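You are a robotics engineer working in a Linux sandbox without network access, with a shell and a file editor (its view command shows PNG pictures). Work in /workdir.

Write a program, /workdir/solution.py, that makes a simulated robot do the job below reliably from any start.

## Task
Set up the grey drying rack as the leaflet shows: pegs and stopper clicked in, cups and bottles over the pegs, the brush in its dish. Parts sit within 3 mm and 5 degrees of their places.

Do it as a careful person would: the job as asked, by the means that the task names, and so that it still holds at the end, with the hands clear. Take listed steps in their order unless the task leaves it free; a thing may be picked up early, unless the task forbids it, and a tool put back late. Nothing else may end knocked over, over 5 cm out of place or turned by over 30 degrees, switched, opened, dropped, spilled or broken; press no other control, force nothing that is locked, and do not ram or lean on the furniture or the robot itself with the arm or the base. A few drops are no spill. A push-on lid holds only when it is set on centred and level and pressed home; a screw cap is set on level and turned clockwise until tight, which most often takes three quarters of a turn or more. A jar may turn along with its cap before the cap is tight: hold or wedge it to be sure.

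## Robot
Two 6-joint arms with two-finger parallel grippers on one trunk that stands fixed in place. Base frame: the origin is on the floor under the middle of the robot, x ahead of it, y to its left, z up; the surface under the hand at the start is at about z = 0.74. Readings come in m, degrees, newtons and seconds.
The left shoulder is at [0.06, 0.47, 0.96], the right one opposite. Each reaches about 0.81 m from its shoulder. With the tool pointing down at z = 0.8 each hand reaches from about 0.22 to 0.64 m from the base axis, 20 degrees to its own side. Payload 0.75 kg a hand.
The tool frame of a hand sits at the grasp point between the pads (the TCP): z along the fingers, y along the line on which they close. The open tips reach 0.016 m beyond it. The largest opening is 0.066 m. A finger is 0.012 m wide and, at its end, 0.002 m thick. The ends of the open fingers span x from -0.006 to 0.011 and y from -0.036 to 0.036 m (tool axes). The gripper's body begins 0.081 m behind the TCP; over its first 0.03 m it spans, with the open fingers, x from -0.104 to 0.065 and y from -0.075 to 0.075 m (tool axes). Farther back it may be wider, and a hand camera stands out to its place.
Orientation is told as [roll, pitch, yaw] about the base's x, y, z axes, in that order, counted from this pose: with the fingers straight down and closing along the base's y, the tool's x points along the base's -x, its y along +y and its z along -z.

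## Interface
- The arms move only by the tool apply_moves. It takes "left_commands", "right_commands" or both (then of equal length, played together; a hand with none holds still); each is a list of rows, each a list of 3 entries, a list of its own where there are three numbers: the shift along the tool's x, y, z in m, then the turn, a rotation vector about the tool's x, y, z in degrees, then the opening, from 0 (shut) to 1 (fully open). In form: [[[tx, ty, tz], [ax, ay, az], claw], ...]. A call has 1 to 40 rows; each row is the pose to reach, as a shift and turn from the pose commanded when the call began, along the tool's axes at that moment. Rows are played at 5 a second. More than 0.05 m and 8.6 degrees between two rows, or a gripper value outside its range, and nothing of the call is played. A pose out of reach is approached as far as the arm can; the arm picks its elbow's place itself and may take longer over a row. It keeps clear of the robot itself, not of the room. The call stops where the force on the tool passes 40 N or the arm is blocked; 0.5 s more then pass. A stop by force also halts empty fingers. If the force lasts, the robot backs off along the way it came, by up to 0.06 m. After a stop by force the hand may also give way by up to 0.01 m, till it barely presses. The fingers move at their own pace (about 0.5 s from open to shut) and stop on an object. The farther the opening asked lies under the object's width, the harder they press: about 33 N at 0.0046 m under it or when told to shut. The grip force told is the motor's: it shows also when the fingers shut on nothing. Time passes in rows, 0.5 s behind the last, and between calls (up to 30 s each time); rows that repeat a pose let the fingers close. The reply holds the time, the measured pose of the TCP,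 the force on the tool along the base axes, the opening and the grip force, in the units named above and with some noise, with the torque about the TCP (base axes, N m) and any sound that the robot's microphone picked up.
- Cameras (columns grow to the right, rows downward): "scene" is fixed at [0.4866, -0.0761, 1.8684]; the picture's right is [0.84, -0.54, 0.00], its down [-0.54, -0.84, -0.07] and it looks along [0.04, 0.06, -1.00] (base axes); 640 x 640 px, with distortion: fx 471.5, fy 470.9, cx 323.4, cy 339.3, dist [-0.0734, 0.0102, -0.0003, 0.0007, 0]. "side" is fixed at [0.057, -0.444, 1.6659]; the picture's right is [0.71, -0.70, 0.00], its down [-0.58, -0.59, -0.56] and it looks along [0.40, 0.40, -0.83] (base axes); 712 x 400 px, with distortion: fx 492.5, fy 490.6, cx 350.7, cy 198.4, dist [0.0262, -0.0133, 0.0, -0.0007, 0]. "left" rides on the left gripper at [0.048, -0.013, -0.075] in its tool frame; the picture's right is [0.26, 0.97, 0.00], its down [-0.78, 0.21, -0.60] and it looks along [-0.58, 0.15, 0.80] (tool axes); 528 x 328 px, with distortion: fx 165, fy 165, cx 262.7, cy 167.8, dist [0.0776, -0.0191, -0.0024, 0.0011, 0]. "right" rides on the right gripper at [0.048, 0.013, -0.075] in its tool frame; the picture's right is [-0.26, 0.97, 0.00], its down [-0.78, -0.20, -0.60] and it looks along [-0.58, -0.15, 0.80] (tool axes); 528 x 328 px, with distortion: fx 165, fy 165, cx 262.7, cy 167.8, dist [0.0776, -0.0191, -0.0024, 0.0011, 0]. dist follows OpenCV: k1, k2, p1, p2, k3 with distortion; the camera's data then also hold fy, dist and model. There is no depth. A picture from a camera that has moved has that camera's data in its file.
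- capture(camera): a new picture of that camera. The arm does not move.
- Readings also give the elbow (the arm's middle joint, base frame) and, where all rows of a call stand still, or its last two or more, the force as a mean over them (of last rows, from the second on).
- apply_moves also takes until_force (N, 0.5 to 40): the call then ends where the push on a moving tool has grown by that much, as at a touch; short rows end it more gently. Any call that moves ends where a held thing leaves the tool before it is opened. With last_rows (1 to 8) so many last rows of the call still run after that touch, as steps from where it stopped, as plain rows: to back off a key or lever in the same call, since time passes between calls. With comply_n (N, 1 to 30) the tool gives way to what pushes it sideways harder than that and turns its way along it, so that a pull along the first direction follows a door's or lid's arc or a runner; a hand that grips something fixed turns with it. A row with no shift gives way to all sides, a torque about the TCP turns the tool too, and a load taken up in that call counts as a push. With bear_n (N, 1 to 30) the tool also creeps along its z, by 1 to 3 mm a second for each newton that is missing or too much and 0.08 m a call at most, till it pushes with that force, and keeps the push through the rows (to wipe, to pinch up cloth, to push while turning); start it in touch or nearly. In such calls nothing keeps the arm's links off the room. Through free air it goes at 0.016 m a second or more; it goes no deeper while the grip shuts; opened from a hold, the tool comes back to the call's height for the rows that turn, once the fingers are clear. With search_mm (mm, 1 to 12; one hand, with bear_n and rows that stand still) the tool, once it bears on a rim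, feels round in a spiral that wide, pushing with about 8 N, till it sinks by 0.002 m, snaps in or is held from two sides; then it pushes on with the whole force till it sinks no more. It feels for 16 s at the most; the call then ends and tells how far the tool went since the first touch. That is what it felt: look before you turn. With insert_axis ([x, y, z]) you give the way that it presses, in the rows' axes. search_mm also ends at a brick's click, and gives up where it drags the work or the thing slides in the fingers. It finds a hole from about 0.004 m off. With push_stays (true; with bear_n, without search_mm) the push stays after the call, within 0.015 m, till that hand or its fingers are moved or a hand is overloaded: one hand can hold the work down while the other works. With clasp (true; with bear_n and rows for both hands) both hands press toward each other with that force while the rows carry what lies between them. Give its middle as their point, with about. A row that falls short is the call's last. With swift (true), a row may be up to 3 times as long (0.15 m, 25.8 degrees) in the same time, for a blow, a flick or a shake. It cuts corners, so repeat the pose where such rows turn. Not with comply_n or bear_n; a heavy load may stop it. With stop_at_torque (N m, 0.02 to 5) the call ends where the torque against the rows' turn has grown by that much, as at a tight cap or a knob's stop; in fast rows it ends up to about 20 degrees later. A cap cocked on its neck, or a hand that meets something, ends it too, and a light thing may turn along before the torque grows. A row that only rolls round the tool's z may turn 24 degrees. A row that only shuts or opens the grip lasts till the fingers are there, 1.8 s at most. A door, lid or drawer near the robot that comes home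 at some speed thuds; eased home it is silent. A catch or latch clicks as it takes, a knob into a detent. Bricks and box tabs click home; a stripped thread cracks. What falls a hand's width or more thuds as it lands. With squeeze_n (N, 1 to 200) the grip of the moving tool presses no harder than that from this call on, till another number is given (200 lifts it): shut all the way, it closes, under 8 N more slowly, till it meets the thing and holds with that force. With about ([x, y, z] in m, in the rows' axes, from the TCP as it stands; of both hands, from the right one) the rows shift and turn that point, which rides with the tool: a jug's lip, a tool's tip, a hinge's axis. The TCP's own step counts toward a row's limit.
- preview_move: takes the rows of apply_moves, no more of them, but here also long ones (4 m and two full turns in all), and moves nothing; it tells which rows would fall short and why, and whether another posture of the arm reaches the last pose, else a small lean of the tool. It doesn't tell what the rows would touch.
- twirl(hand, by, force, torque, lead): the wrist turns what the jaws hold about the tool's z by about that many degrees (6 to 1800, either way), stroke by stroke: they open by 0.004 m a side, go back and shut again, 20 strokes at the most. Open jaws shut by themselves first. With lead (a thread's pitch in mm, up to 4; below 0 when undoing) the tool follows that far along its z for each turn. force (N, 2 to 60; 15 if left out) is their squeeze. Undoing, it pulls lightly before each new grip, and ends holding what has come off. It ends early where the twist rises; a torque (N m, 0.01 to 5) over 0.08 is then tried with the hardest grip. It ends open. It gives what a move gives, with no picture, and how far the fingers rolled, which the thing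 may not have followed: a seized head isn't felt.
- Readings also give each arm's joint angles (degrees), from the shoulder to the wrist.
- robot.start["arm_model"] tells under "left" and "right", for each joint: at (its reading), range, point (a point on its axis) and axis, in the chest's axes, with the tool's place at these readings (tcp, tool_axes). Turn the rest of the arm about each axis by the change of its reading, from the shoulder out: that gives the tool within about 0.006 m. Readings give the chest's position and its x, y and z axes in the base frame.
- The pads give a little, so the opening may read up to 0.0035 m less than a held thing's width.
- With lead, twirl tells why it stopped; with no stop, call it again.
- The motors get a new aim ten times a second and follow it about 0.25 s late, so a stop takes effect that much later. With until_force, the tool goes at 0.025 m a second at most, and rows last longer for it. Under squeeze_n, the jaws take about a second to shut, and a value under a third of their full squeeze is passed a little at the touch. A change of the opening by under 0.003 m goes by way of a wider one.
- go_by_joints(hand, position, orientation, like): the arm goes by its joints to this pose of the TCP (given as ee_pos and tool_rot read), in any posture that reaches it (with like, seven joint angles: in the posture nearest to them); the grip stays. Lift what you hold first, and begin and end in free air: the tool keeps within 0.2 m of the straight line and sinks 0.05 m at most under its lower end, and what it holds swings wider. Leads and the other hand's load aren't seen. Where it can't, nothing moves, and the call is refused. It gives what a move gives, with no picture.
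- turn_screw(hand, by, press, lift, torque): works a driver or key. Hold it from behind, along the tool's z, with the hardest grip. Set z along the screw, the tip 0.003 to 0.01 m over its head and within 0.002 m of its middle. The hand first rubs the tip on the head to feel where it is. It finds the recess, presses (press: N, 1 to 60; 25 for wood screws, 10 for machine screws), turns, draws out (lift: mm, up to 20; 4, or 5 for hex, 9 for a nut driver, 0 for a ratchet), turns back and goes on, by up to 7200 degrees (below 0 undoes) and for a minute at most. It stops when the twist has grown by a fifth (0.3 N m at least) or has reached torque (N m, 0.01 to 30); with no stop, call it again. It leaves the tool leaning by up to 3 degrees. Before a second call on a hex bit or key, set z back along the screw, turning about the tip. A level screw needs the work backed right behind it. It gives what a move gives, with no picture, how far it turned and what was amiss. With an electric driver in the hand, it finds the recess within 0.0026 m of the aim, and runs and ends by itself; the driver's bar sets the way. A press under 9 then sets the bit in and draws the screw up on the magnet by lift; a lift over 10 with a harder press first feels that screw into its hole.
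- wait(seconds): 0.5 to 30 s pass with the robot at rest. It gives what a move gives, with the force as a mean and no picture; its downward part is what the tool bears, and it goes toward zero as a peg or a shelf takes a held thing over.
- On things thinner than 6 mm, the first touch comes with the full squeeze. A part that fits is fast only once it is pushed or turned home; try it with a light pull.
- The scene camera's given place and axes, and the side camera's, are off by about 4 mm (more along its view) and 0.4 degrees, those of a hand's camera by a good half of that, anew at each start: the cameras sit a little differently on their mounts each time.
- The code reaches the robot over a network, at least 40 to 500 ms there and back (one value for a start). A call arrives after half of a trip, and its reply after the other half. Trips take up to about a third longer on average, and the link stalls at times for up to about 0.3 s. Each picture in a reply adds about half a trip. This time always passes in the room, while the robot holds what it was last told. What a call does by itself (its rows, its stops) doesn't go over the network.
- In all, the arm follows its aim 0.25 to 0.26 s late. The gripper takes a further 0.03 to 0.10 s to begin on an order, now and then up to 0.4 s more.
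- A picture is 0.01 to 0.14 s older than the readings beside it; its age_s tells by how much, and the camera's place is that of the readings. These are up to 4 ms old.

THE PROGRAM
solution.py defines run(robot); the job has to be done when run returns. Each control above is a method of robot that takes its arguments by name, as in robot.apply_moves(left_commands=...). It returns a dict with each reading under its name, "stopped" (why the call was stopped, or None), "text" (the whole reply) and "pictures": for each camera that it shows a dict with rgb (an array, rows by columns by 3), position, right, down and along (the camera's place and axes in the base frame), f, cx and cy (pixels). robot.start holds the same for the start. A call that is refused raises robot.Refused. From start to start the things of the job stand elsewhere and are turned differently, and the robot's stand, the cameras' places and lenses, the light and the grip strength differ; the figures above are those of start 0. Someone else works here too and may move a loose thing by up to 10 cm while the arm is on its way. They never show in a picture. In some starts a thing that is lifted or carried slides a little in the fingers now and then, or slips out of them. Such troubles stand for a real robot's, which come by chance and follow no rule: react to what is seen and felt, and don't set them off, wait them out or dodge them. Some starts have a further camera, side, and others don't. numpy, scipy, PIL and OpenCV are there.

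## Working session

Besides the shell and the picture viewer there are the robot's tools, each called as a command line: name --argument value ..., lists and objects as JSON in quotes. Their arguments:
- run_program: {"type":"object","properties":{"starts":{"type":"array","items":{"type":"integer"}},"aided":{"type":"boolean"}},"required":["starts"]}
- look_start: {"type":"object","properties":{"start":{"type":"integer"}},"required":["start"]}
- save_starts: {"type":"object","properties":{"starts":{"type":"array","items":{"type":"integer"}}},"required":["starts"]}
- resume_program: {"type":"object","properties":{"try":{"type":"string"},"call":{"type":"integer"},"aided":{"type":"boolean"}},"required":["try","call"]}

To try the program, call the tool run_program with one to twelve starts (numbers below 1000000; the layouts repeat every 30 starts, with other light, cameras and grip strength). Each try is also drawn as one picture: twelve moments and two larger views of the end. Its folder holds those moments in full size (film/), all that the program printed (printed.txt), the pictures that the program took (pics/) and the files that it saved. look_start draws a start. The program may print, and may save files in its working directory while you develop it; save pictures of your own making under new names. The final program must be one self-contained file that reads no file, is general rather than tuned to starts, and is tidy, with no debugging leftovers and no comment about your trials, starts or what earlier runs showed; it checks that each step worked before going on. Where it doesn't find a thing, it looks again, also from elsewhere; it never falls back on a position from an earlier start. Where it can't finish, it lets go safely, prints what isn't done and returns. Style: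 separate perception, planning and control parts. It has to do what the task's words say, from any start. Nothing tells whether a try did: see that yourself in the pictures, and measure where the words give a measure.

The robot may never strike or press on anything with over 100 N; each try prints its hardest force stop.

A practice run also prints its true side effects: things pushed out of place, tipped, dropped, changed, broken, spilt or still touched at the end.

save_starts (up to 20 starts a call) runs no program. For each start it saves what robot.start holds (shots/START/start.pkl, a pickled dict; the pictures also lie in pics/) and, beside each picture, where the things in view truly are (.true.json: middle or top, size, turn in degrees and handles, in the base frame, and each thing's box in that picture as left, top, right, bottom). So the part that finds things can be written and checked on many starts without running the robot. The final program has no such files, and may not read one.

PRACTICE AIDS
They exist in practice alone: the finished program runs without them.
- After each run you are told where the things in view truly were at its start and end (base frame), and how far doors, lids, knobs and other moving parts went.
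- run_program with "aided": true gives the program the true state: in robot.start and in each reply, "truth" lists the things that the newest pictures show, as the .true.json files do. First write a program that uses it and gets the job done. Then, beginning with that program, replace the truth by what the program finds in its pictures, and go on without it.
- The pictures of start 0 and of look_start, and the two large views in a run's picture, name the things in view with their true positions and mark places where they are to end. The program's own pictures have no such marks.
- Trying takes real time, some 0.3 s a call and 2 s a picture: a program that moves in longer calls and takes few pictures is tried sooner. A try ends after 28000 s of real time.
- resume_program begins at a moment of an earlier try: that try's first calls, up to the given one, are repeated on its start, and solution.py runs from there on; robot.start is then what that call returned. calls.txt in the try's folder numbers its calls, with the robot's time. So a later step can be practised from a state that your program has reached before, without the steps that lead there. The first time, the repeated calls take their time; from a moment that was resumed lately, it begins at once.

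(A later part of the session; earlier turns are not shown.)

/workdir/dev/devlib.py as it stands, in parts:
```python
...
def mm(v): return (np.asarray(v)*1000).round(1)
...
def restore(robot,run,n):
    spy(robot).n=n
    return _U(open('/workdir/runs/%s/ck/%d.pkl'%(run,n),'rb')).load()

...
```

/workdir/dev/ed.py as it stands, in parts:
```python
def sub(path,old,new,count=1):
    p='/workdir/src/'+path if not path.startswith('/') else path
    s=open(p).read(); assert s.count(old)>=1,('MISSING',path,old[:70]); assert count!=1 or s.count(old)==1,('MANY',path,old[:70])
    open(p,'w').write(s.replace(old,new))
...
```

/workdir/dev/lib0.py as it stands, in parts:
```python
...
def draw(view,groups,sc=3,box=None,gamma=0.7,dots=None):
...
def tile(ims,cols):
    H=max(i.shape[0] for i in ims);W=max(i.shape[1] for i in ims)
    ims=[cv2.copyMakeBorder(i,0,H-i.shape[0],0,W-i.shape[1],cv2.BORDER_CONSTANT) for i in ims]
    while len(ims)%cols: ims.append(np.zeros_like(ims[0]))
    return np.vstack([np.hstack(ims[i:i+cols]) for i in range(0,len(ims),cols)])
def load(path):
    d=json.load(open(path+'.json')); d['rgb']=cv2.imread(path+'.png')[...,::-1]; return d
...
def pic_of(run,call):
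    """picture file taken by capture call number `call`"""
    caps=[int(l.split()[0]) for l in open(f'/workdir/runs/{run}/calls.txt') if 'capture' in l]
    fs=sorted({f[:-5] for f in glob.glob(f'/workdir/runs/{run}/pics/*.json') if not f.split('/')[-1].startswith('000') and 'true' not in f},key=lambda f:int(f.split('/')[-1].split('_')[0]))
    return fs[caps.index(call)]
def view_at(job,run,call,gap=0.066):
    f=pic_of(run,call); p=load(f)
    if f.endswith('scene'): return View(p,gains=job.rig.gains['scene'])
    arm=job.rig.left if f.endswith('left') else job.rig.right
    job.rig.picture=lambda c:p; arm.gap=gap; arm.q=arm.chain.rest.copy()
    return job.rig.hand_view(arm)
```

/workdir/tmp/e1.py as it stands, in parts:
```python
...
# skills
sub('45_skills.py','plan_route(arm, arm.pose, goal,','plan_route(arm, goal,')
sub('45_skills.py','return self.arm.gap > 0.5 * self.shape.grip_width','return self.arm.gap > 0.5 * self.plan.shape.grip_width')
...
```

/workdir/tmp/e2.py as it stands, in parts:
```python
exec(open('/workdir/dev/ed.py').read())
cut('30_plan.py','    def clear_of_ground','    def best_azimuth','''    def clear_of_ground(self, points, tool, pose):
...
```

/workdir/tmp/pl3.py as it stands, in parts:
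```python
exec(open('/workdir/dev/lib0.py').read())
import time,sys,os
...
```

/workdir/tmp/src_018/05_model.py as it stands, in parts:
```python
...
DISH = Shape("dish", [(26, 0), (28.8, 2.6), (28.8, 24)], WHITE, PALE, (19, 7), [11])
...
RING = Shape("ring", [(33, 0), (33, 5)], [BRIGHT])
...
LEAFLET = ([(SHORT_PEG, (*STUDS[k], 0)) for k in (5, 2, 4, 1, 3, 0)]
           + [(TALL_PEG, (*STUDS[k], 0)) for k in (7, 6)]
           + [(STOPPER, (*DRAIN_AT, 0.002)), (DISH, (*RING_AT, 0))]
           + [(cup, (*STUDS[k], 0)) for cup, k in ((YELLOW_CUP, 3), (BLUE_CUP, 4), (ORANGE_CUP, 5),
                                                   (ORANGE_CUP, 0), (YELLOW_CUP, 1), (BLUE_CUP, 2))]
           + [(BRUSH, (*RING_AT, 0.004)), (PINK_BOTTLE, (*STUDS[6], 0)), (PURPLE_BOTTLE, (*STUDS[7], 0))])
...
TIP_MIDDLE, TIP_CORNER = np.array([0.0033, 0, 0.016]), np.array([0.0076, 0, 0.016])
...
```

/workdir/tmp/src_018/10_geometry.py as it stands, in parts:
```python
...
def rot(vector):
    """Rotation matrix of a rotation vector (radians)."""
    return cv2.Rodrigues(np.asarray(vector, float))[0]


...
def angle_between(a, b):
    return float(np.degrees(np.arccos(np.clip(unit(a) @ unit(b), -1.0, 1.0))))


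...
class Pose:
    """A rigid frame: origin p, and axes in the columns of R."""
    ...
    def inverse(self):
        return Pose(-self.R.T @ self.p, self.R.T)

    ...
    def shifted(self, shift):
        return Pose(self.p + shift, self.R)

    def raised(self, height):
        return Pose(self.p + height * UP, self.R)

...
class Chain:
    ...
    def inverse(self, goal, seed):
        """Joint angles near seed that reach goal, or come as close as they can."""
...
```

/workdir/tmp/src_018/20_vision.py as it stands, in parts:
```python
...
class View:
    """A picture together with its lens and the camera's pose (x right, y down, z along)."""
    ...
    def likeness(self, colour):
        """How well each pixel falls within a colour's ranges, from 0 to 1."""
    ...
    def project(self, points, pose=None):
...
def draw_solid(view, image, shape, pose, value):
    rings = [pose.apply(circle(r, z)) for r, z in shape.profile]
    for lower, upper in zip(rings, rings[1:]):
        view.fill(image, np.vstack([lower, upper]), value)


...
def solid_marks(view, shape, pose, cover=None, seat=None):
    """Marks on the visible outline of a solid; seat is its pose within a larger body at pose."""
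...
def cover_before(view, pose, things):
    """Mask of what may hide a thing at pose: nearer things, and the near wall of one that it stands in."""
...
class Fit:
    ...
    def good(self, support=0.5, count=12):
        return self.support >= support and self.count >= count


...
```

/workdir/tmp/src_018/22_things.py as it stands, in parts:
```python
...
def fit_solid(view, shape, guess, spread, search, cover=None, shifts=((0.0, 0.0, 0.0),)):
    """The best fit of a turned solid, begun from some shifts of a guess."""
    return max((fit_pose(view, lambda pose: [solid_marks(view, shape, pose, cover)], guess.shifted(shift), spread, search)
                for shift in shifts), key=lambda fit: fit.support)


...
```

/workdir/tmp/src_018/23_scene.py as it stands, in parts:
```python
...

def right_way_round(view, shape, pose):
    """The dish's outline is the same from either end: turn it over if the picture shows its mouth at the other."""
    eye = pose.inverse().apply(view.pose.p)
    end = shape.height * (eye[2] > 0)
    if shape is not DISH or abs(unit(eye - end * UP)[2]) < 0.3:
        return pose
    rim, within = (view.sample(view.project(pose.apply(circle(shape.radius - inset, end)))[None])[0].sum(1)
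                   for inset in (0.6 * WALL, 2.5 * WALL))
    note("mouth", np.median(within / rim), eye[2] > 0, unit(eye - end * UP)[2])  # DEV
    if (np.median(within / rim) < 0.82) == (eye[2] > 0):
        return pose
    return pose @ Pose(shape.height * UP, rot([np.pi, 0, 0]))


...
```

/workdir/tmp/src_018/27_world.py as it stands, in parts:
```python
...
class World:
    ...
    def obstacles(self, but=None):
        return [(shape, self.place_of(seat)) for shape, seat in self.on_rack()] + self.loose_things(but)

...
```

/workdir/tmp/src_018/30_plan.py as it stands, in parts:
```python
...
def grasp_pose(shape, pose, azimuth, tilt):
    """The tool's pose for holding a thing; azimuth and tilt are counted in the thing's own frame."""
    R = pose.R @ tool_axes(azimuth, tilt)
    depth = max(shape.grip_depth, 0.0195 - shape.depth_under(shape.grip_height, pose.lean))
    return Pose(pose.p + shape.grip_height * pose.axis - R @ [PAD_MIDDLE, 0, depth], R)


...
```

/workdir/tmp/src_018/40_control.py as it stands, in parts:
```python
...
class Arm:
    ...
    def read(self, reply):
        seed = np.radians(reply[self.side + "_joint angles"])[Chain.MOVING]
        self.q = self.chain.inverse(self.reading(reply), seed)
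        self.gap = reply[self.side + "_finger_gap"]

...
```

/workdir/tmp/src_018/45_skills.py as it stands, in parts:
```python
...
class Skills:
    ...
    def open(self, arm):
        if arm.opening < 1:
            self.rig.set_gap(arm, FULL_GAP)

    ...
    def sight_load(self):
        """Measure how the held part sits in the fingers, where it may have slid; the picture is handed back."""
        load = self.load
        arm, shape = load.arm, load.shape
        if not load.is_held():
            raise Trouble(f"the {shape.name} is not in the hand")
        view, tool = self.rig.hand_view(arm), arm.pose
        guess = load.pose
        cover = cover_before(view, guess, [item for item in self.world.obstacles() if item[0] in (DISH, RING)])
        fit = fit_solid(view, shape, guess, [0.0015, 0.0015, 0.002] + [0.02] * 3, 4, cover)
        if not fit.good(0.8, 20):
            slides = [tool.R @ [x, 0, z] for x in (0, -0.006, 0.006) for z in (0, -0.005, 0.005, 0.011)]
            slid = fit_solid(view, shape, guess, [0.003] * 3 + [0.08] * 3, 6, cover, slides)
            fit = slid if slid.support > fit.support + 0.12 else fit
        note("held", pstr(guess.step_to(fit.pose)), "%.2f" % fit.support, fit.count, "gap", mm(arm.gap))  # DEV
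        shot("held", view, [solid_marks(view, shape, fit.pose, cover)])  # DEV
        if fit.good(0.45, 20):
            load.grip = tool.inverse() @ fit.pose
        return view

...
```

View /workdir/tmp/v.png

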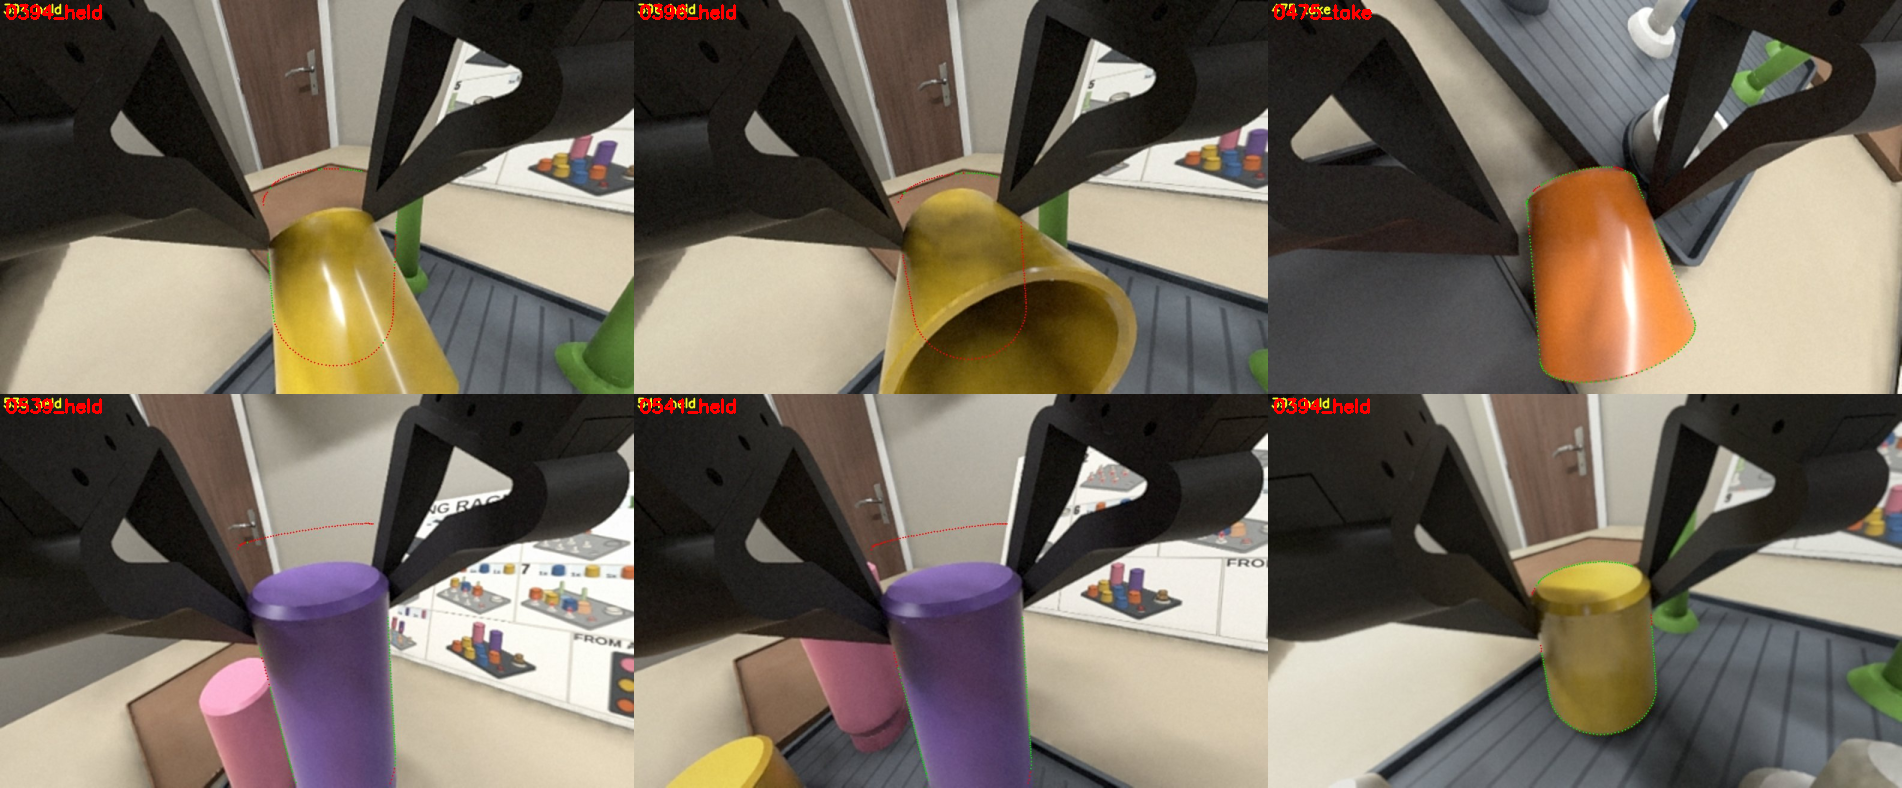

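```bash
cd /workdir; python - <<'EOF'
import re,glob,numpy as np,collections
num=lambda s:[float(x) for x in s.split()]
S=collections.defaultdict(list)
for f in sorted(glob.glob('runs/01[378]_*/log.txt')):
    name=None
    for l in open(f):
        m=re.search(r' take ([a-z ]+) \[',l)
        if m: name=m.group(1)
        m=re.search(r'held \[([^\]]*)\] \[([^\]]*)\] ([\d.]+) (\d+) gap ([\d.]+)',l)
        if m:
            d,r,s=np.array(num(m.group(1))),np.array(num(m.group(2))),float(m.group(3)); S[name].append(s)
            if np.linalg.norm(d)>4.5 or s<0.62 or np.linalg.norm(r)>4: print(f.split('/')[1],name,l.strip())
for k,v in S.items(): print(k,len(v),np.percentile(v,[1,5,25,50]).round(2))
EOF
grep -h "set down" runs/018*/log.txt | awk -F'[][]' '{split($2,a," "); if (a[3]>2.8) print}'
```

```text
013_start14 brush 99  165.8 held [-0.7 -1.1 -5.4] [ 0.1  1.  -0. ] 0.89 108 gap 30.4
013_start18 short peg 200  308.2 held [-0.1  0.6 -4.9] [0.2 0.2 0. ] 0.99 78 gap 15.7
013_start18 tall peg 333  501.7 held [  0.5  -0.6 -11.9] [-0.3 -3.   0.7] 0.54 53 gap 15.7
013_start18 orange cup 552  831.4 held [  0.   -1.5 -20.6] [-0.  -1.3 -2.5] 1.00 148 gap 48.6
017_start28 brush 100  173.8 held [ 2.3 -0.4 -4.4] [-0.1 -0.1 -0. ] 0.94 105 gap 30.1
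017_start28 short peg 188  325.9 held [-0.2  0.2 -0.1] [-0.5  0.5  0. ] 0.47 50 gap 15.7
017_start30 dish 383  622.8 held [-1.  1.  1.] [-0.   0.   0.2] 0.42 43 gap 56.2
017_start30 dish 402  657.3 held [-1.3 -1.9 -0.3] [-0.9  0.4  0.2] 0.55 72 gap 55.8
017_start30 brush 614  982.7 held [ 2.5  1.  11.1] [ 0.8 -1.3 -0. ] 0.92 103 gap 28.5
017_start30 brush 641 1025.4 held [ 0.7  0.6 11.6] [ 0.5 -0.6  0. ] 0.91 106 gap 28.2
017_start30 brush 670 1070.0 held [ 1.8  0.6 11.4] [ 0.4 -0.9 -0. ] 0.89 101 gap 28.3
017_start30 brush 699 1115.4 held [-1.9 -0.1 11.7] [-0.  1.  0.] 0.89 105 gap 28.2
017_start30 brush 726 1157.0 held [-1.3 -0.6 11.1] [-0.2  0.6  0. ] 0.85 104 gap 28.0
017_start31 short peg 242  418.6 held [ 2.  -0.4  2.1] [-1.  -2.  -0.4] 0.59 61 gap 15.6
017_start31 pink bottle 606  988.1 held [-3.3 -2.3 -5.3] [-0.5 -0.7  0. ] 0.33 46 gap 57.7
017_start34 purple bottle 631 1109.5 held [3.  8.7 1.3] [ 0.  -0.1 -4.4] 0.32 69 gap 55.9
017_start35 short peg 174  299.3 held [-0.3  0.6 -5.8] [0.1 0.4 0. ] 1.00 77 gap 16.0
017_start35 blue cup 529  854.8 held [-2.8 -4.5  1.3] [-0.9  1.   0. ] 0.76 112 gap 48.3
017_start36 stopper 368  597.7 held [ 0.2  0.2 -0.1] [-0.1 -0.1  0. ] 0.60 27 gap 24.3
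017_start36 brush 531  840.3 held [ -1.8  -0.1 -11.2] [-1.1  2.1  0. ] 0.92 96 gap 30.2
018_start100 dish 69  124.3 held [  1.7   0.7 -10.1] [ 0.1 -1.4  0. ] 0.88 97 gap 54.8
018_start101 short peg 136  273.3 held [-0.5  0.4 -7.9] [0.6 0.9 0.1] 1.00 83 gap 15.4
018_start101 purple bottle 593 1071.8 held [ 3.5  3.2 -7.8] [ 2.2 -2.3  0. ] 0.96 160 gap 54.4
018_start102 short peg 149  312.4 held [-1.1  1.3 -4.3] [-0.1  0.6  0. ] 0.99 77 gap 15.8
018_start102 yellow cup 397  759.1 held [ 2.1  1.9 -6. ] [ 0.6 -1.2 -0. ] 0.99 142 gap 49.8
018_start102 purple bottle 584 1121.7 held [  4.7   2.7 -13. ] [-0.2 -1.1  0. ] 0.97 162 gap 54.8
018_start107 brush 500  742.8 held [-2.  -0.8 -5.6] [-0.2  0.6 -0. ] 0.94 95 gap 30.4
018_start107 purple bottle 539  814.8 held [1.2 2.3 0. ] [ 0.8 -0.6  0. ] 0.58 97 gap 54.4
018_start107 purple bottle 541  818.3 held [-0.8 -1.4 -0.2] [-0.5  0.1 -0. ] 0.59 99 gap 54.4
018_start107 purple bottle 550  835.7 held [ 7.1  2.4 -8.9] [ 1.5 -4.   0. ] 1.00 167 gap 54.4
018_start110 yellow cup 394  750.6 held [-2.6 -3.   3. ] [ 2.6  3.8 -0. ] 0.33 53 gap 48.2
018_start110 yellow cup 396  754.0 held [ 0.7 -0.7 -0.7] [0.2 0.2 0. ] 0.13 20 gap 48.2
018_start110 yellow cup 399  762.9 held [3.4 5.5 4.9] [ 1.1 -2.9  0. ] 0.19 27 gap 48.2
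018_start110 blue cup 456  880.5 held [ 0.1  0.9 -7.2] [-0.1  0.3 -0. ] 0.99 140 gap 49.7
dish 134 [0.58 0.7  0.84 0.93]
brush 161 [0.7  0.74 0.84 0.9 ]
short peg 401 [0.84 0.87 0.92 0.96]
tall peg 140 [0.86 0.88 0.9  0.91]
stopper 66 [0.62 0.65 0.87 0.94]
yellow cup 134 [0.24 0.85 0.92 0.96]
blue cup 128 [0.77 0.87 0.93 0.96]
orange cup 129 [0.79 0.81 0.94 0.97]
pink bottle 67 [0.69 0.91 0.95 0.97]
purple bottle 71 [0.5  0.88 0.94 0.96]
 400  719.5 set down [1.3 1.2 5.7] [ 0.  -0.2 -0.4] [-11.0, -21.4, 2.2]
 381  706.5 set down [2.2 0.4 3.7] [ 0.  -0.3 -0. ] [-2.2, -5.1, 0.8]
 547  828.1 set down [1.5 0.8 8.9] [ 0.5 -0.5 -0.2] [-11.7, -14.8, 32.4]
```

```bash
cd /workdir; awk '$1>=391 && $1<=401' runs/018_start101/joints.txt | sed 's/\[[^]]*\] //' ; awk '$1>=382 && $1<=394' runs/018_start101/log.txt | grep -E "PLAN|gap|grasp" | cut -c1-140; awk '$1>=395 && $1<=400' runs/018_start101/calls.txt | cut -c1-250; grep -h -A0 "set down" runs/018*/log.txt | awk -F'[][]' '{split($6,a,", "); if (a[1]^2+a[2]^2>300) print}'
```

```text
391 apply_moves [60.3, 55.8, 0.0, 42.3, 4.2, 52.4, -0.3] [0.3851, 0.1243, 0.8637]
393 apply_moves [60.4, 60.0, 0.0, 43.6, 3.4, 46.1, 0.4] [0.3892, 0.1273, 0.8152]
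395 apply_moves [60.4, 61.6, 0.0, 42.2, 3.7, 46.7, 0.4] [0.3887, 0.128, 0.8057]
396 apply_moves [60.4, 62.9, 0.0, 39.7, 3.8, 47.6, 0.2] [0.3908, 0.1317, 0.8054]
397 apply_moves [60.4, 61.5, 0.0, 42.4, 3.8, 46.4, 0.5] [0.3893, 0.128, 0.8052]
398 apply_moves [60.4, 61.4, 0.0, 42.7, 3.6, 46.1, 0.6] [0.3894, 0.1279, 0.8054]
399 apply_moves [60.4, 61.4, 0.0, 42.7, 4.0, 46.1, -0.2] [0.3884, 0.1282, 0.8058]
400 apply_moves [60.4, 61.8, 0.0, 40.8, 3.4, 47.4, 0.8] [0.3908, 0.13, 0.8109]
401 apply_moves [60.4, 58.6, 0.0, 37.9, 3.6, 54.3, 0.7] [0.3887, 0.1284, 0.8575]
 382  687.0 PLAN yellow cup [ 412.5 -323.1  744. ] right 30 53 62 cost 1.9
 388  699.4 at grasp [ 0.8 -0.2 -0.3] [ 0.1 -0.2 -0. ]
 389  700.9 gap 50.5 expected 50.5 [0.6 0.5 0.2] [-0.2 -0.1  0.4]
 392  708.2 held [ 0.2 -0.3 -0. ] [ 0.3  0.4 -0. ] 0.86 124 gap 50.5
 394  711.2 held [-0.1 -0.  -0. ] [-0.1 -0.4 -0. ] 0.93 133 gap 50.5
395 713.3 s apply_moves
396 714.6 s apply_moves
397 715.8 s apply_moves
398 717.0 s apply_moves
399 718.3 s apply_moves
400 719.5 s apply_moves
 429  693.6 set down [0.2 0.5 0.2] [-0.   0.2 -0.1] [-5.8, -17.8, 3.2]
 400  719.5 set down [1.3 1.2 5.7] [ 0.  -0.2 -0.4] [-11.0, -21.4, 2.2]
 486  871.1 set down [0.3 0.5 0.3] [ 0.2 -0.2 -0. ] [7.0, 18.5, -1.7]
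 558 1003.4 set down [-0.5 -0.3  1.3] [ 0.   0.  -0.1] [-11.1, -15.5, 3.9]
 594 1074.5 set down [-0.1 -0.2  0.2] [-0.1  0.  -0.2] [-12.8, -14.8, 0.2]
 458  869.9 set down [ 0.2 -0.3  0.1] [-0.2  0.2 -0.1] [-7.5, -19.4, 1.9]
 395  725.5 set down [ 0.2 -0.2  0.6] [ 0.2 -0.2  0.3] [14.1, 25.1, -5.5]
 449  820.4 set down [-0.1 -0.7  0.5] [-0.2 -0.1  0. ] [-6.3, -18.3, 3.5]
 519  936.0 set down [-0.7  0.1  1.1] [ 0.1 -0.2 -0.1] [13.2, 12.2, -5.7]
 465  734.0 set down [0.4 0.3 0.1] [ 0.1  0.1 -0.1] [7.9, 16.0, -5.8]
 547  828.1 set down [1.5 0.8 8.9] [ 0.5 -0.5 -0.2] [-11.7, -14.8, 32.4]
 402  638.6 set down [-0.2  0.3  0.5] [-0.1 -0.   0.2] [-9.9, -15.0, 2.2]
 439  692.0 set down [ 0.2 -0.7  0.3] [-0.1  0.  -0. ] [8.6, 21.2, -5.9]
 430  669.5 set down [1.1 0.2 0.3] [-0.1  0.2 -0.3] [-9.6, -17.7, 1.2]
 449  700.5 set down [0.2 0.4 0.4] [-0. -0. -0.] [11.0, 16.9, -5.4]
 583  896.7 set down [ 0.2 -0.4  0. ] [-0.2 -0.   0.2] [-11.1, -16.2, 1.6]
 608 1182.1 set down [1.6 0.7 0.4] [-0.2 -0.3 -0.4] [10.9, 15.2, -4.8]
 649 1263.6 set down [0.3 0.6 0.9] [-0.1 -0.  -0. ] [-12.8, -15.4, -0.5]
 375  643.1 set down [0.2 0.6 0.7] [ 0.   0.1 -0.2] [-10.2, -19.8, 1.3]
 431  733.5 set down [ 0.1 -0.1  1.5] [-0.2 -0.1  0.3] [-6.9, -18.6, 5.1]
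```

```bash
cd /workdir; awk '$1>=422 && $1<=472' runs/018_start110/log.txt | grep -E "PLAN|CARRY| or |reply|gap .* exp|RESULT" | cut -c1-150; cd runs/018_start110; ls shots | awk -F_ '$1>=399 && $1<=470' | tr '\n' ' '; python - <<'EOF'
exec(open('/workdir/dev/lib0.py').read())
ims=[]
caps=[int(l.split()[0]) for l in open('calls.txt') if 'capture' in l]
for c in [c for c in caps if 383<=c<=490]:
    f=pic_of('018_start110',c)
    if f.endswith('scene'):
        p=load(f); v=View(p); u=v.project([0.45,-0.25,0.76]).astype(int); im=cv2.imread(f+'.png')[u[1]-110:u[1]+110,u[0]-110:u[0]+110]
        im=cv2.resize(im,None,fx=1.5,fy=1.5); cv2.putText(im,str(c),(5,20),0,0.6,(0,255,255),2); ims.append(im)
cv2.imwrite('/workdir/tmp/v.png',tile(ims,5))
EOF
```

```text
 424  818.0 PLAN yellow cup [ 424.8 -333.4  743.8] right 30 6 62 cost 1.3
 432  832.8 gap 51.2 expected 50.5 [1.8 1.2 1.6] [ 0.2 -0.5 -0. ]
 446  856.6 RESULT yellow cup [-0.2 -0.5  0.2] lean 0.2
 447  856.6 PLAN blue cup [ 427.  -424.6  744. ] right 20 7 57 cost 0.0
 453  872.8 gap 50.5 expected 50.5 [0.7 1.1 0.1] [-0.  -0.1  0.5]
 463  891.2 RESULT blue cup [-0.2  0.3  0. ] lean 0.1
 464  891.2 PLAN orange cup [ 491.5 -189.8  740. ] right 25 3 52 cost 0.7
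 466  897.0 or [ 512.4 -198.2  767.4] lean 93 to 153 rating 1.07 support 1.00
 468  900.8 or [ 513.  -198.2  766.4] lean 92 to 154 rating 1.01 support 0.98
 470  904.8 or [ 512.8 -198.2  766.8] lean 93 to 153 rating 1.06 support 1.00
 470  904.8 CARRY orange cup [ 512.8 -198.3  766.8] lean 93 to 153 right 70 -15 0 [ 424.8 -333.4  754.9] lean 24 cost 15.0
0399_held.jpg 0409_take.jpg 0411_take.jpg 0413_take.jpg 0416_take.jpg 0421_held.jpg 0426_take.jpg 0430_take.jpg 0435_held.jpg 0435_rack.jpg 0437_held.jpg 0437_rack.jpg 0446_rack.jpg 0446_result.jpg 0449_take.jpg 0451_take.jpg 0456_held.jpg 0456_rack.jpg 0458_held.jpg 0458_rack.jpg 0463_rack.jpg 0463_result.jpg 0466_take.jpg 0468_take.jpg 0470_take.jpg 
```

View /workdir/tmp/v.png

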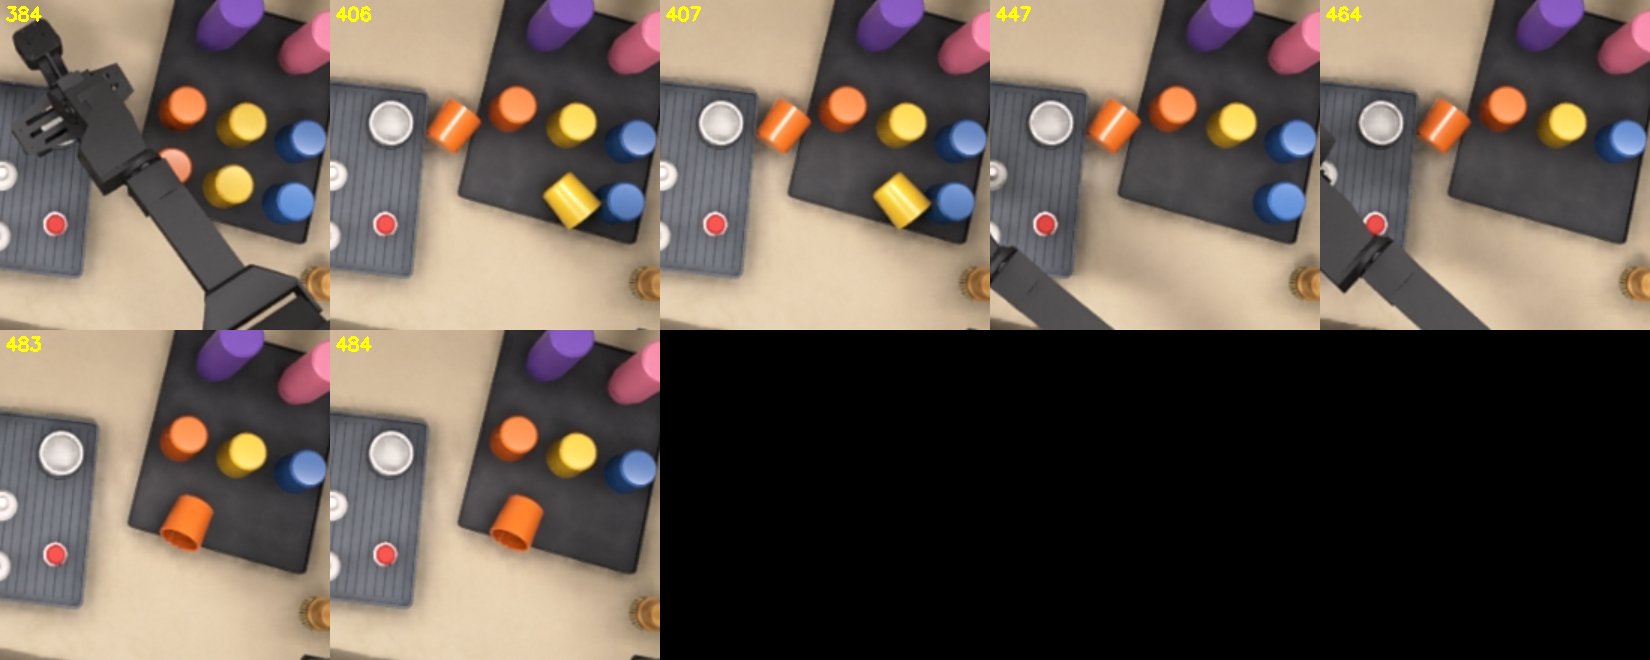

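```bash
cd /workdir; python - <<'EOF'
exec(open('dev/ed.py').read())
sub('23_scene.py','''def right_way_round(''','''def find_slid(view, shape, tool, grip, cover):
    """Fit a held thing that may have slid along the pads, or swivelled between them."""
    evidence = np.where((view.blind > 0) | (cover > 0), 0.0, view.likeness(shape.colour) - 0.5)

    def filling(pose):
        body = np.zeros_like(view.blind)
        draw_solid(view, body, shape, pose, 1)
        return evidence[body > 0].sum()

    steps = np.arange(-0.024, 0.025, 0.006)
    slides = [np.array([x, 0, z]) for x in steps for z in steps if np.hypot(x, z) < 0.025]
    rough = [max((tool @ Pose(TIP_MIDDLE / 2 + slide, rot([0, np.radians(turn), 0])) @ grip.shifted(-TIP_MIDDLE / 2)
                  for slide in slides), key=filling) for turn in (0, -10, 10, -20, 20, -35, 35, -50, 50, -70, 70, -90, 90)]
    fits = [fit_solid(view, shape, pose, [0.004] * 3 + [0.1] * 3, 6, cover)
            for pose in rough[:1] + sorted(rough[1:], key=filling)[-3:]]
    return max((fit_solid(view, shape, fit.pose, [0.002] * 3 + [0.05] * 3, 0, cover) for fit in fits), key=lambda fit: fit.support)


def right_way_round(''')
sub('45_skills.py','''            slides = [tool.R @ [x, 0, z] for x in (0, -0.006, 0.006) for z in (0, -0.005, 0.005, 0.011)]
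            slid = fit_solid(view, shape, guess, [0.003] * 3 + [0.08] * 3, 6, cover, slides)
''','''            slid = find_slid(view, shape, tool, load.grip, cover)
''')
EOF
cat > tmp/h1.py <<'EOF'
exec(open('/workdir/tmp/cases.py').read())
import time
byname={s.name:s for s,_ in LEAFLET}
def held_case(run,call):
    L=open(f'runs/{run}/log.txt').read().split('\n')
    for l in L:
        if int(l.split()[0])>call: break
        m=re.search(r'CHECKPOINT (\d+)',l)
        if m: ck=int(m.group(1))
        m=re.search(r'(PLAN|CARRY) ([a-z ]+) \[.*(left|right) (-?\d+) (-?\d+)',l)
        if m: shape,side,tilt=byname[m.group(2)],m.group(3),int(m.group(4))
        m=re.search(r' held .*gap ([\d.]+)',l)
        if m: gap=float(m.group(1))/1000; line=l
    job=restore(run,ck); view=view_at(job,run,call,gap); arm=getattr(job.rig,side)
    return job,view,arm.pose,shape,grasp_pose(shape,Pose(),0,tilt).inverse(),line
if __name__=='__main__':
    ims=[]
    for run,call in [('013_start18',333),('017_start28',188),('017_start31',242),('017_start31',606),('018_start107',539),('018_start110',394),('018_start110',396),('018_start110',399),('013_start18',552),('017_start36',531),('018_start100',69),('018_start101',136),('018_start102',584),('017_start36',368),('017_start35',529),('017_start30',614)]:
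        job,view,tool,shape,grip,line=held_case(run,call); w=job.world; t=time.time()
        cover=cover_before(view,tool@grip,[i for i in w.obstacles() if i[0] in (DISH,RING)])
        fit=find_slid(view,shape,tool,grip,cover)
        print(run,shape.name,line[12:],'->',mm(fit.pose.p-(tool@grip).p),'%.0f deg %.2f %d'%(angle_between(fit.pose.axis,(tool@grip).axis),fit.support,fit.count),'%.1fs'%(time.time()-t))
        ims.append(draw(view,[solid_marks(view,shape,fit.pose,cover)],sc=2,box=(150,0,390,220))[::-1,::-1])
    cv2.imwrite('tmp/v.png',cv2.resize(tile(ims,4),None,fx=0.7,fy=0.7,interpolation=cv2.INTER_AREA))
EOF
python tmp/h1.py
```

```text
013_start18 tall peg held [  0.5  -0.6 -11.9] [-0.3 -3.   0.7] 0.54 53 gap 15.7 -> [ -0.2   0.  -26.7] 20 deg 0.90 94 0.5s
017_start28 short peg held [-0.2  0.2 -0.1] [-0.5  0.5  0. ] 0.47 50 gap 15.7 -> [40.3 42.6 21.6] 91 deg 0.31 10 0.5s
017_start31 short peg held [ 2.  -0.4  2.1] [-1.  -2.  -0.4] 0.59 61 gap 15.6 -> [ 8.2 -8.  50.2] 89 deg 0.50 6 0.5s
017_start31 pink bottle held [-3.3 -2.3 -5.3] [-0.5 -0.7  0. ] 0.33 46 gap 57.7 -> [ 2.7 18.6 -6.6] 5 deg 0.52 80 0.4s
018_start107 purple bottle held [1.2 2.3 0. ] [ 0.8 -0.6  0. ] 0.58 97 gap 54.4 -> [  0.4   0.8 -20.3] 1 deg 0.94 148 0.4s
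018_start110 yellow cup held [-2.6 -3.   3. ] [ 2.6  3.8 -0. ] 0.33 53 gap 48.2 -> [-20.4 -37.1  -1.7] 54 deg 0.90 100 0.3s
018_start110 yellow cup held [ 0.7 -0.7 -0.7] [0.2 0.2 0. ] 0.13 20 gap 48.2 -> [-28.4 -50.6  28.9] 93 deg 0.72 106 0.3s
018_start110 yellow cup held [3.4 5.5 4.9] [ 1.1 -2.9  0. ] 0.19 27 gap 48.2 -> [24.7 28.9  8. ] 63 deg 0.41 50 0.3s
013_start18 orange cup held [  0.   -1.5 -20.6] [-0.  -1.3 -2.5] 1.00 148 gap 48.6 -> [ -0.2  -1.7 -20.7] 1 deg 1.00 148 0.3s
017_start36 brush held [ -1.8  -0.1 -11.2] [-1.1  2.1  0. ] 0.92 96 gap 30.2 -> [ -2.5  -0.6 -12.2] 4 deg 0.91 96 0.7s
018_start100 dish held [  1.7   0.7 -10.1] [ 0.1 -1.4  0. ] 0.88 97 gap 54.8 -> [  9.    4.  -16.9] 5 deg 0.38 39 0.3s
018_start101 short peg held [-0.5  0.4 -7.9] [0.6 0.9 0.1] 1.00 83 gap 15.4 -> [ 27.1 -37.6  22.1] 72 deg 0.78 7 0.5s
018_start102 purple bottle held [  4.7   2.7 -13. ] [-0.2 -1.1  0. ] 0.97 162 gap 54.8 -> [  3.5   1.6 -13.8] 1 deg 0.97 163 0.4s
017_start36 stopper held [ 0.2  0.2 -0.1] [-0.1 -0.1  0. ] 0.60 27 gap 24.3 -> [ 7.9 -8.6 -6.1] 20 deg 0.45 24 0.4s
017_start35 blue cup held [-2.8 -4.5  1.3] [-0.9  1.   0. ] 0.76 112 gap 48.3 -> [ 8.6 16.6  7.8] 3 deg 0.27 33 0.3s
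017_start30 brush held [ 2.5  1.  11.1] [ 0.8 -1.3 -0. ] 0.92 103 gap 28.5 -> [ 2.   0.9 12.2] 0 deg 0.92 102 0.7s
```

View /workdir/tmp/v.png

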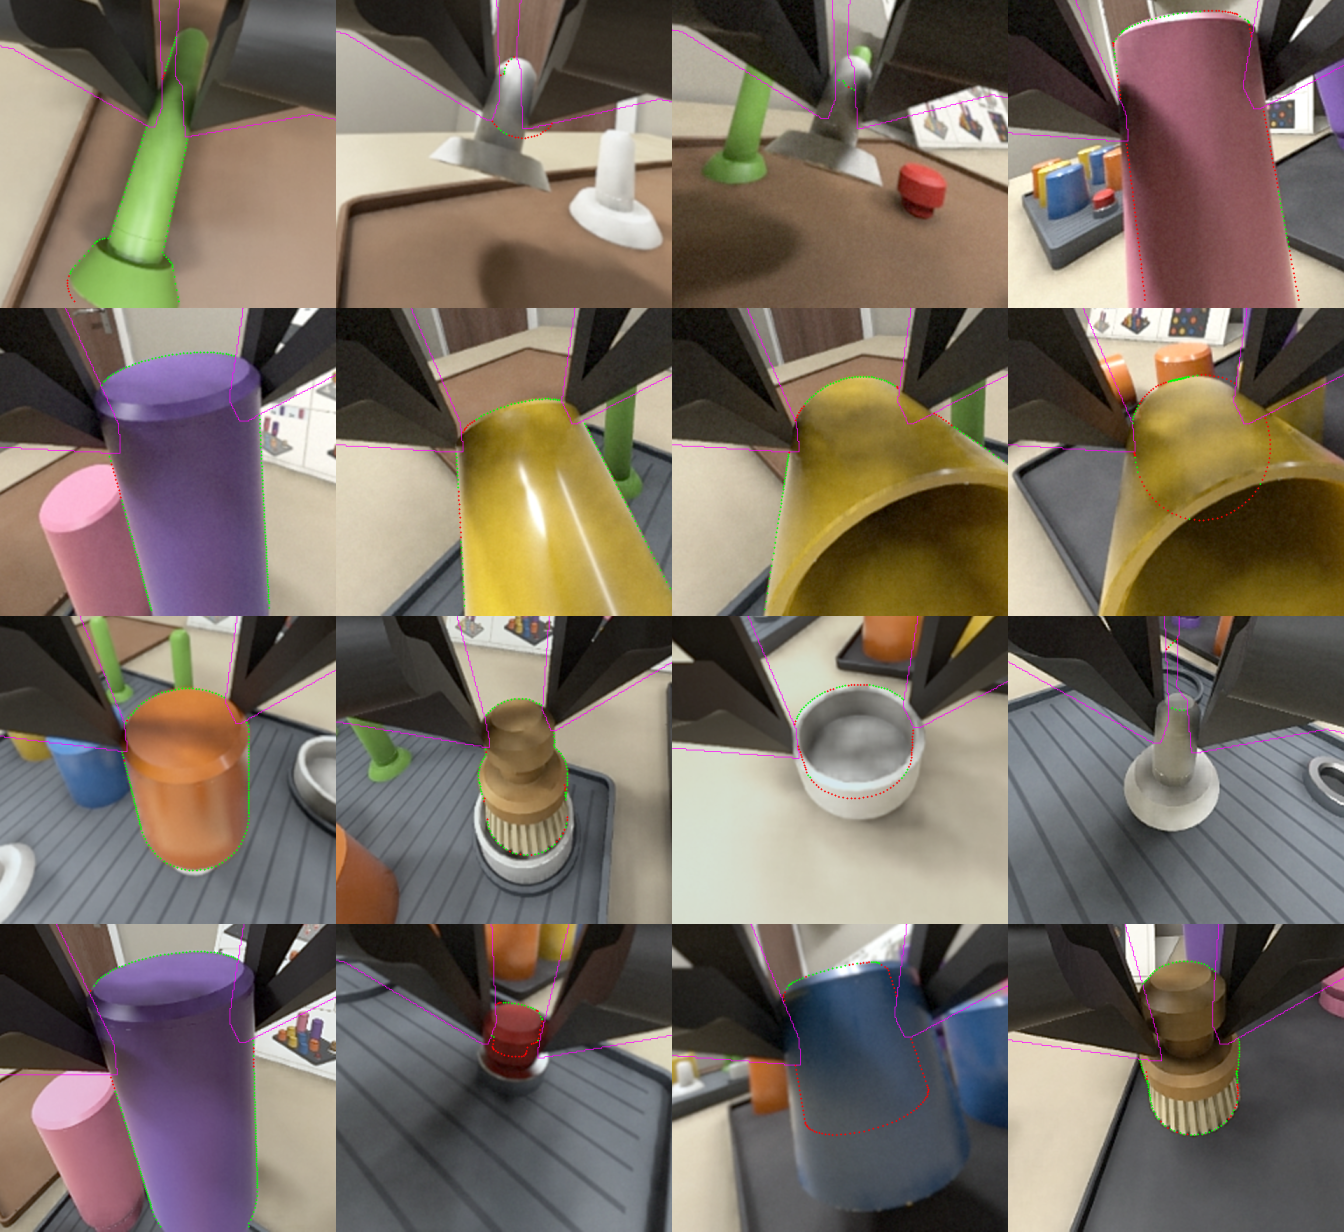

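```bash
cd /workdir; python - <<'EOF'
exec(open('dev/ed.py').read())
sub('23_scene.py','''    steps = np.arange(-0.024, 0.025, 0.006)
    slides = [np.array([x, 0, z]) for x in steps for z in steps if np.hypot(x, z) < 0.025]
    rough = [max((tool @ Pose(TIP_MIDDLE / 2 + slide, rot([0, np.radians(turn), 0])) @ grip.shifted(-TIP_MIDDLE / 2)
                  for slide in slides), key=filling) for turn in (0, -10, 10, -20, 20, -35, 35, -50, 50, -70, 70, -90, 90)]
    fits = [fit_solid(view, shape, pose, [0.004] * 3 + [0.1] * 3, 6, cover)
            for pose in rough[:1] + sorted(rough[1:], key=filling)[-3:]]
    return max((fit_solid(view, shape, fit.pose, [0.002] * 3 + [0.05] * 3, 0, cover) for fit in fits), key=lambda fit: fit.support)
''','''    steps, pivot = np.arange(-0.024, 0.025, 0.006), TIP_MIDDLE / 2
    slides = [np.array([x, 0, z]) for x in steps for z in steps if np.hypot(x, z) < 0.025]
    swivelled = [max((tool @ Pose(pivot + slide, rot([0, np.radians(turn), 0])) @ grip.shifted(-pivot) for slide in slides),
                     key=filling) for turn in (0, -10, 10, -20, 20, -35, 35, -50, 50, -70, 70, -90, 90)]
    sunk = [(tool @ grip).raised(-depth) for depth in np.arange(-0.012, 0.025, 0.004)]
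    fits = [fit_solid(view, shape, pose, [0.003] * 3 + [0.08] * 3, 6, cover)
            for pose in sunk + swivelled[:1] + sorted(swivelled[1:], key=filling)[-3:]]
    fits = [fit_solid(view, shape, fit.pose, [0.002] * 3 + [0.05] * 3, 0, cover) for fit in fits]
    return max(fits, key=lambda fit: fit.good(0.0, 20) * (fit.support - angle_between(fit.pose.axis, tool.R @ grip.axis) / 500))
''')
EOF
python tmp/h1.py
```

```text
013_start18 tall peg held [  0.5  -0.6 -11.9] [-0.3 -3.   0.7] 0.54 53 gap 15.7 -> [ -0.2   0.1 -26.8] 20 deg 0.90 94 0.7s
017_start28 short peg held [-0.2  0.2 -0.1] [-0.5  0.5  0. ] 0.47 50 gap 15.7 -> [ 0.4  1.2 -0.3] 1 deg 0.44 48 0.7s
017_start31 short peg held [ 2.  -0.4  2.1] [-1.  -2.  -0.4] 0.59 61 gap 15.6 -> [-3.7 -0.2  2.7] 0 deg 0.37 41 0.7s
017_start31 pink bottle held [-3.3 -2.3 -5.3] [-0.5 -0.7  0. ] 0.33 46 gap 57.7 -> [ -4.5   1.8 -12.1] 1 deg 0.43 61 0.7s
018_start107 purple bottle held [1.2 2.3 0. ] [ 0.8 -0.6  0. ] 0.58 97 gap 54.4 -> [  0.3   0.8 -20.2] 1 deg 0.94 148 0.7s
018_start110 yellow cup held [-2.6 -3.   3. ] [ 2.6  3.8 -0. ] 0.33 53 gap 48.2 -> [-20.4 -37.1  -1.7] 54 deg 0.90 100 0.5s
018_start110 yellow cup held [ 0.7 -0.7 -0.7] [0.2 0.2 0. ] 0.13 20 gap 48.2 -> [-28.7 -50.4  27.8] 92 deg 0.65 93 0.6s
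018_start110 yellow cup held [3.4 5.5 4.9] [ 1.1 -2.9  0. ] 0.19 27 gap 48.2 -> [24.9 29.5  7.6] 63 deg 0.45 52 0.6s
013_start18 orange cup held [  0.   -1.5 -20.6] [-0.  -1.3 -2.5] 1.00 148 gap 48.6 -> [ -0.2  -1.7 -20.7] 1 deg 1.00 148 0.5s
017_start36 brush held [ -1.8  -0.1 -11.2] [-1.1  2.1  0. ] 0.92 96 gap 30.2 -> [ -2.5  -0.7 -11.7] 3 deg 0.93 98 1.0s
018_start100 dish held [  1.7   0.7 -10.1] [ 0.1 -1.4  0. ] 0.88 97 gap 54.8 -> [  0.7  -0.  -11.2] 2 deg 0.88 97 0.5s
018_start101 short peg held [-0.5  0.4 -7.9] [0.6 0.9 0.1] 1.00 83 gap 15.4 -> [-0.6  1.  -8.1] 1 deg 1.00 83 0.7s
018_start102 purple bottle held [  4.7   2.7 -13. ] [-0.2 -1.1  0. ] 0.97 162 gap 54.8 -> [  3.5   1.6 -13.8] 1 deg 0.98 164 0.7s
017_start36 stopper held [ 0.2  0.2 -0.1] [-0.1 -0.1  0. ] 0.60 27 gap 24.3 -> [0.8 0.2 0.1] 1 deg 0.63 27 0.6s
017_start35 blue cup held [-2.8 -4.5  1.3] [-0.9  1.   0. ] 0.76 112 gap 48.3 -> [-2.9 -4.6  1.9] 1 deg 0.52 76 0.5s
017_start30 brush held [ 2.5  1.  11.1] [ 0.8 -1.3 -0. ] 0.92 103 gap 28.5 -> [ 1.8  0.6 12.2] 0 deg 0.92 103 1.0s
```

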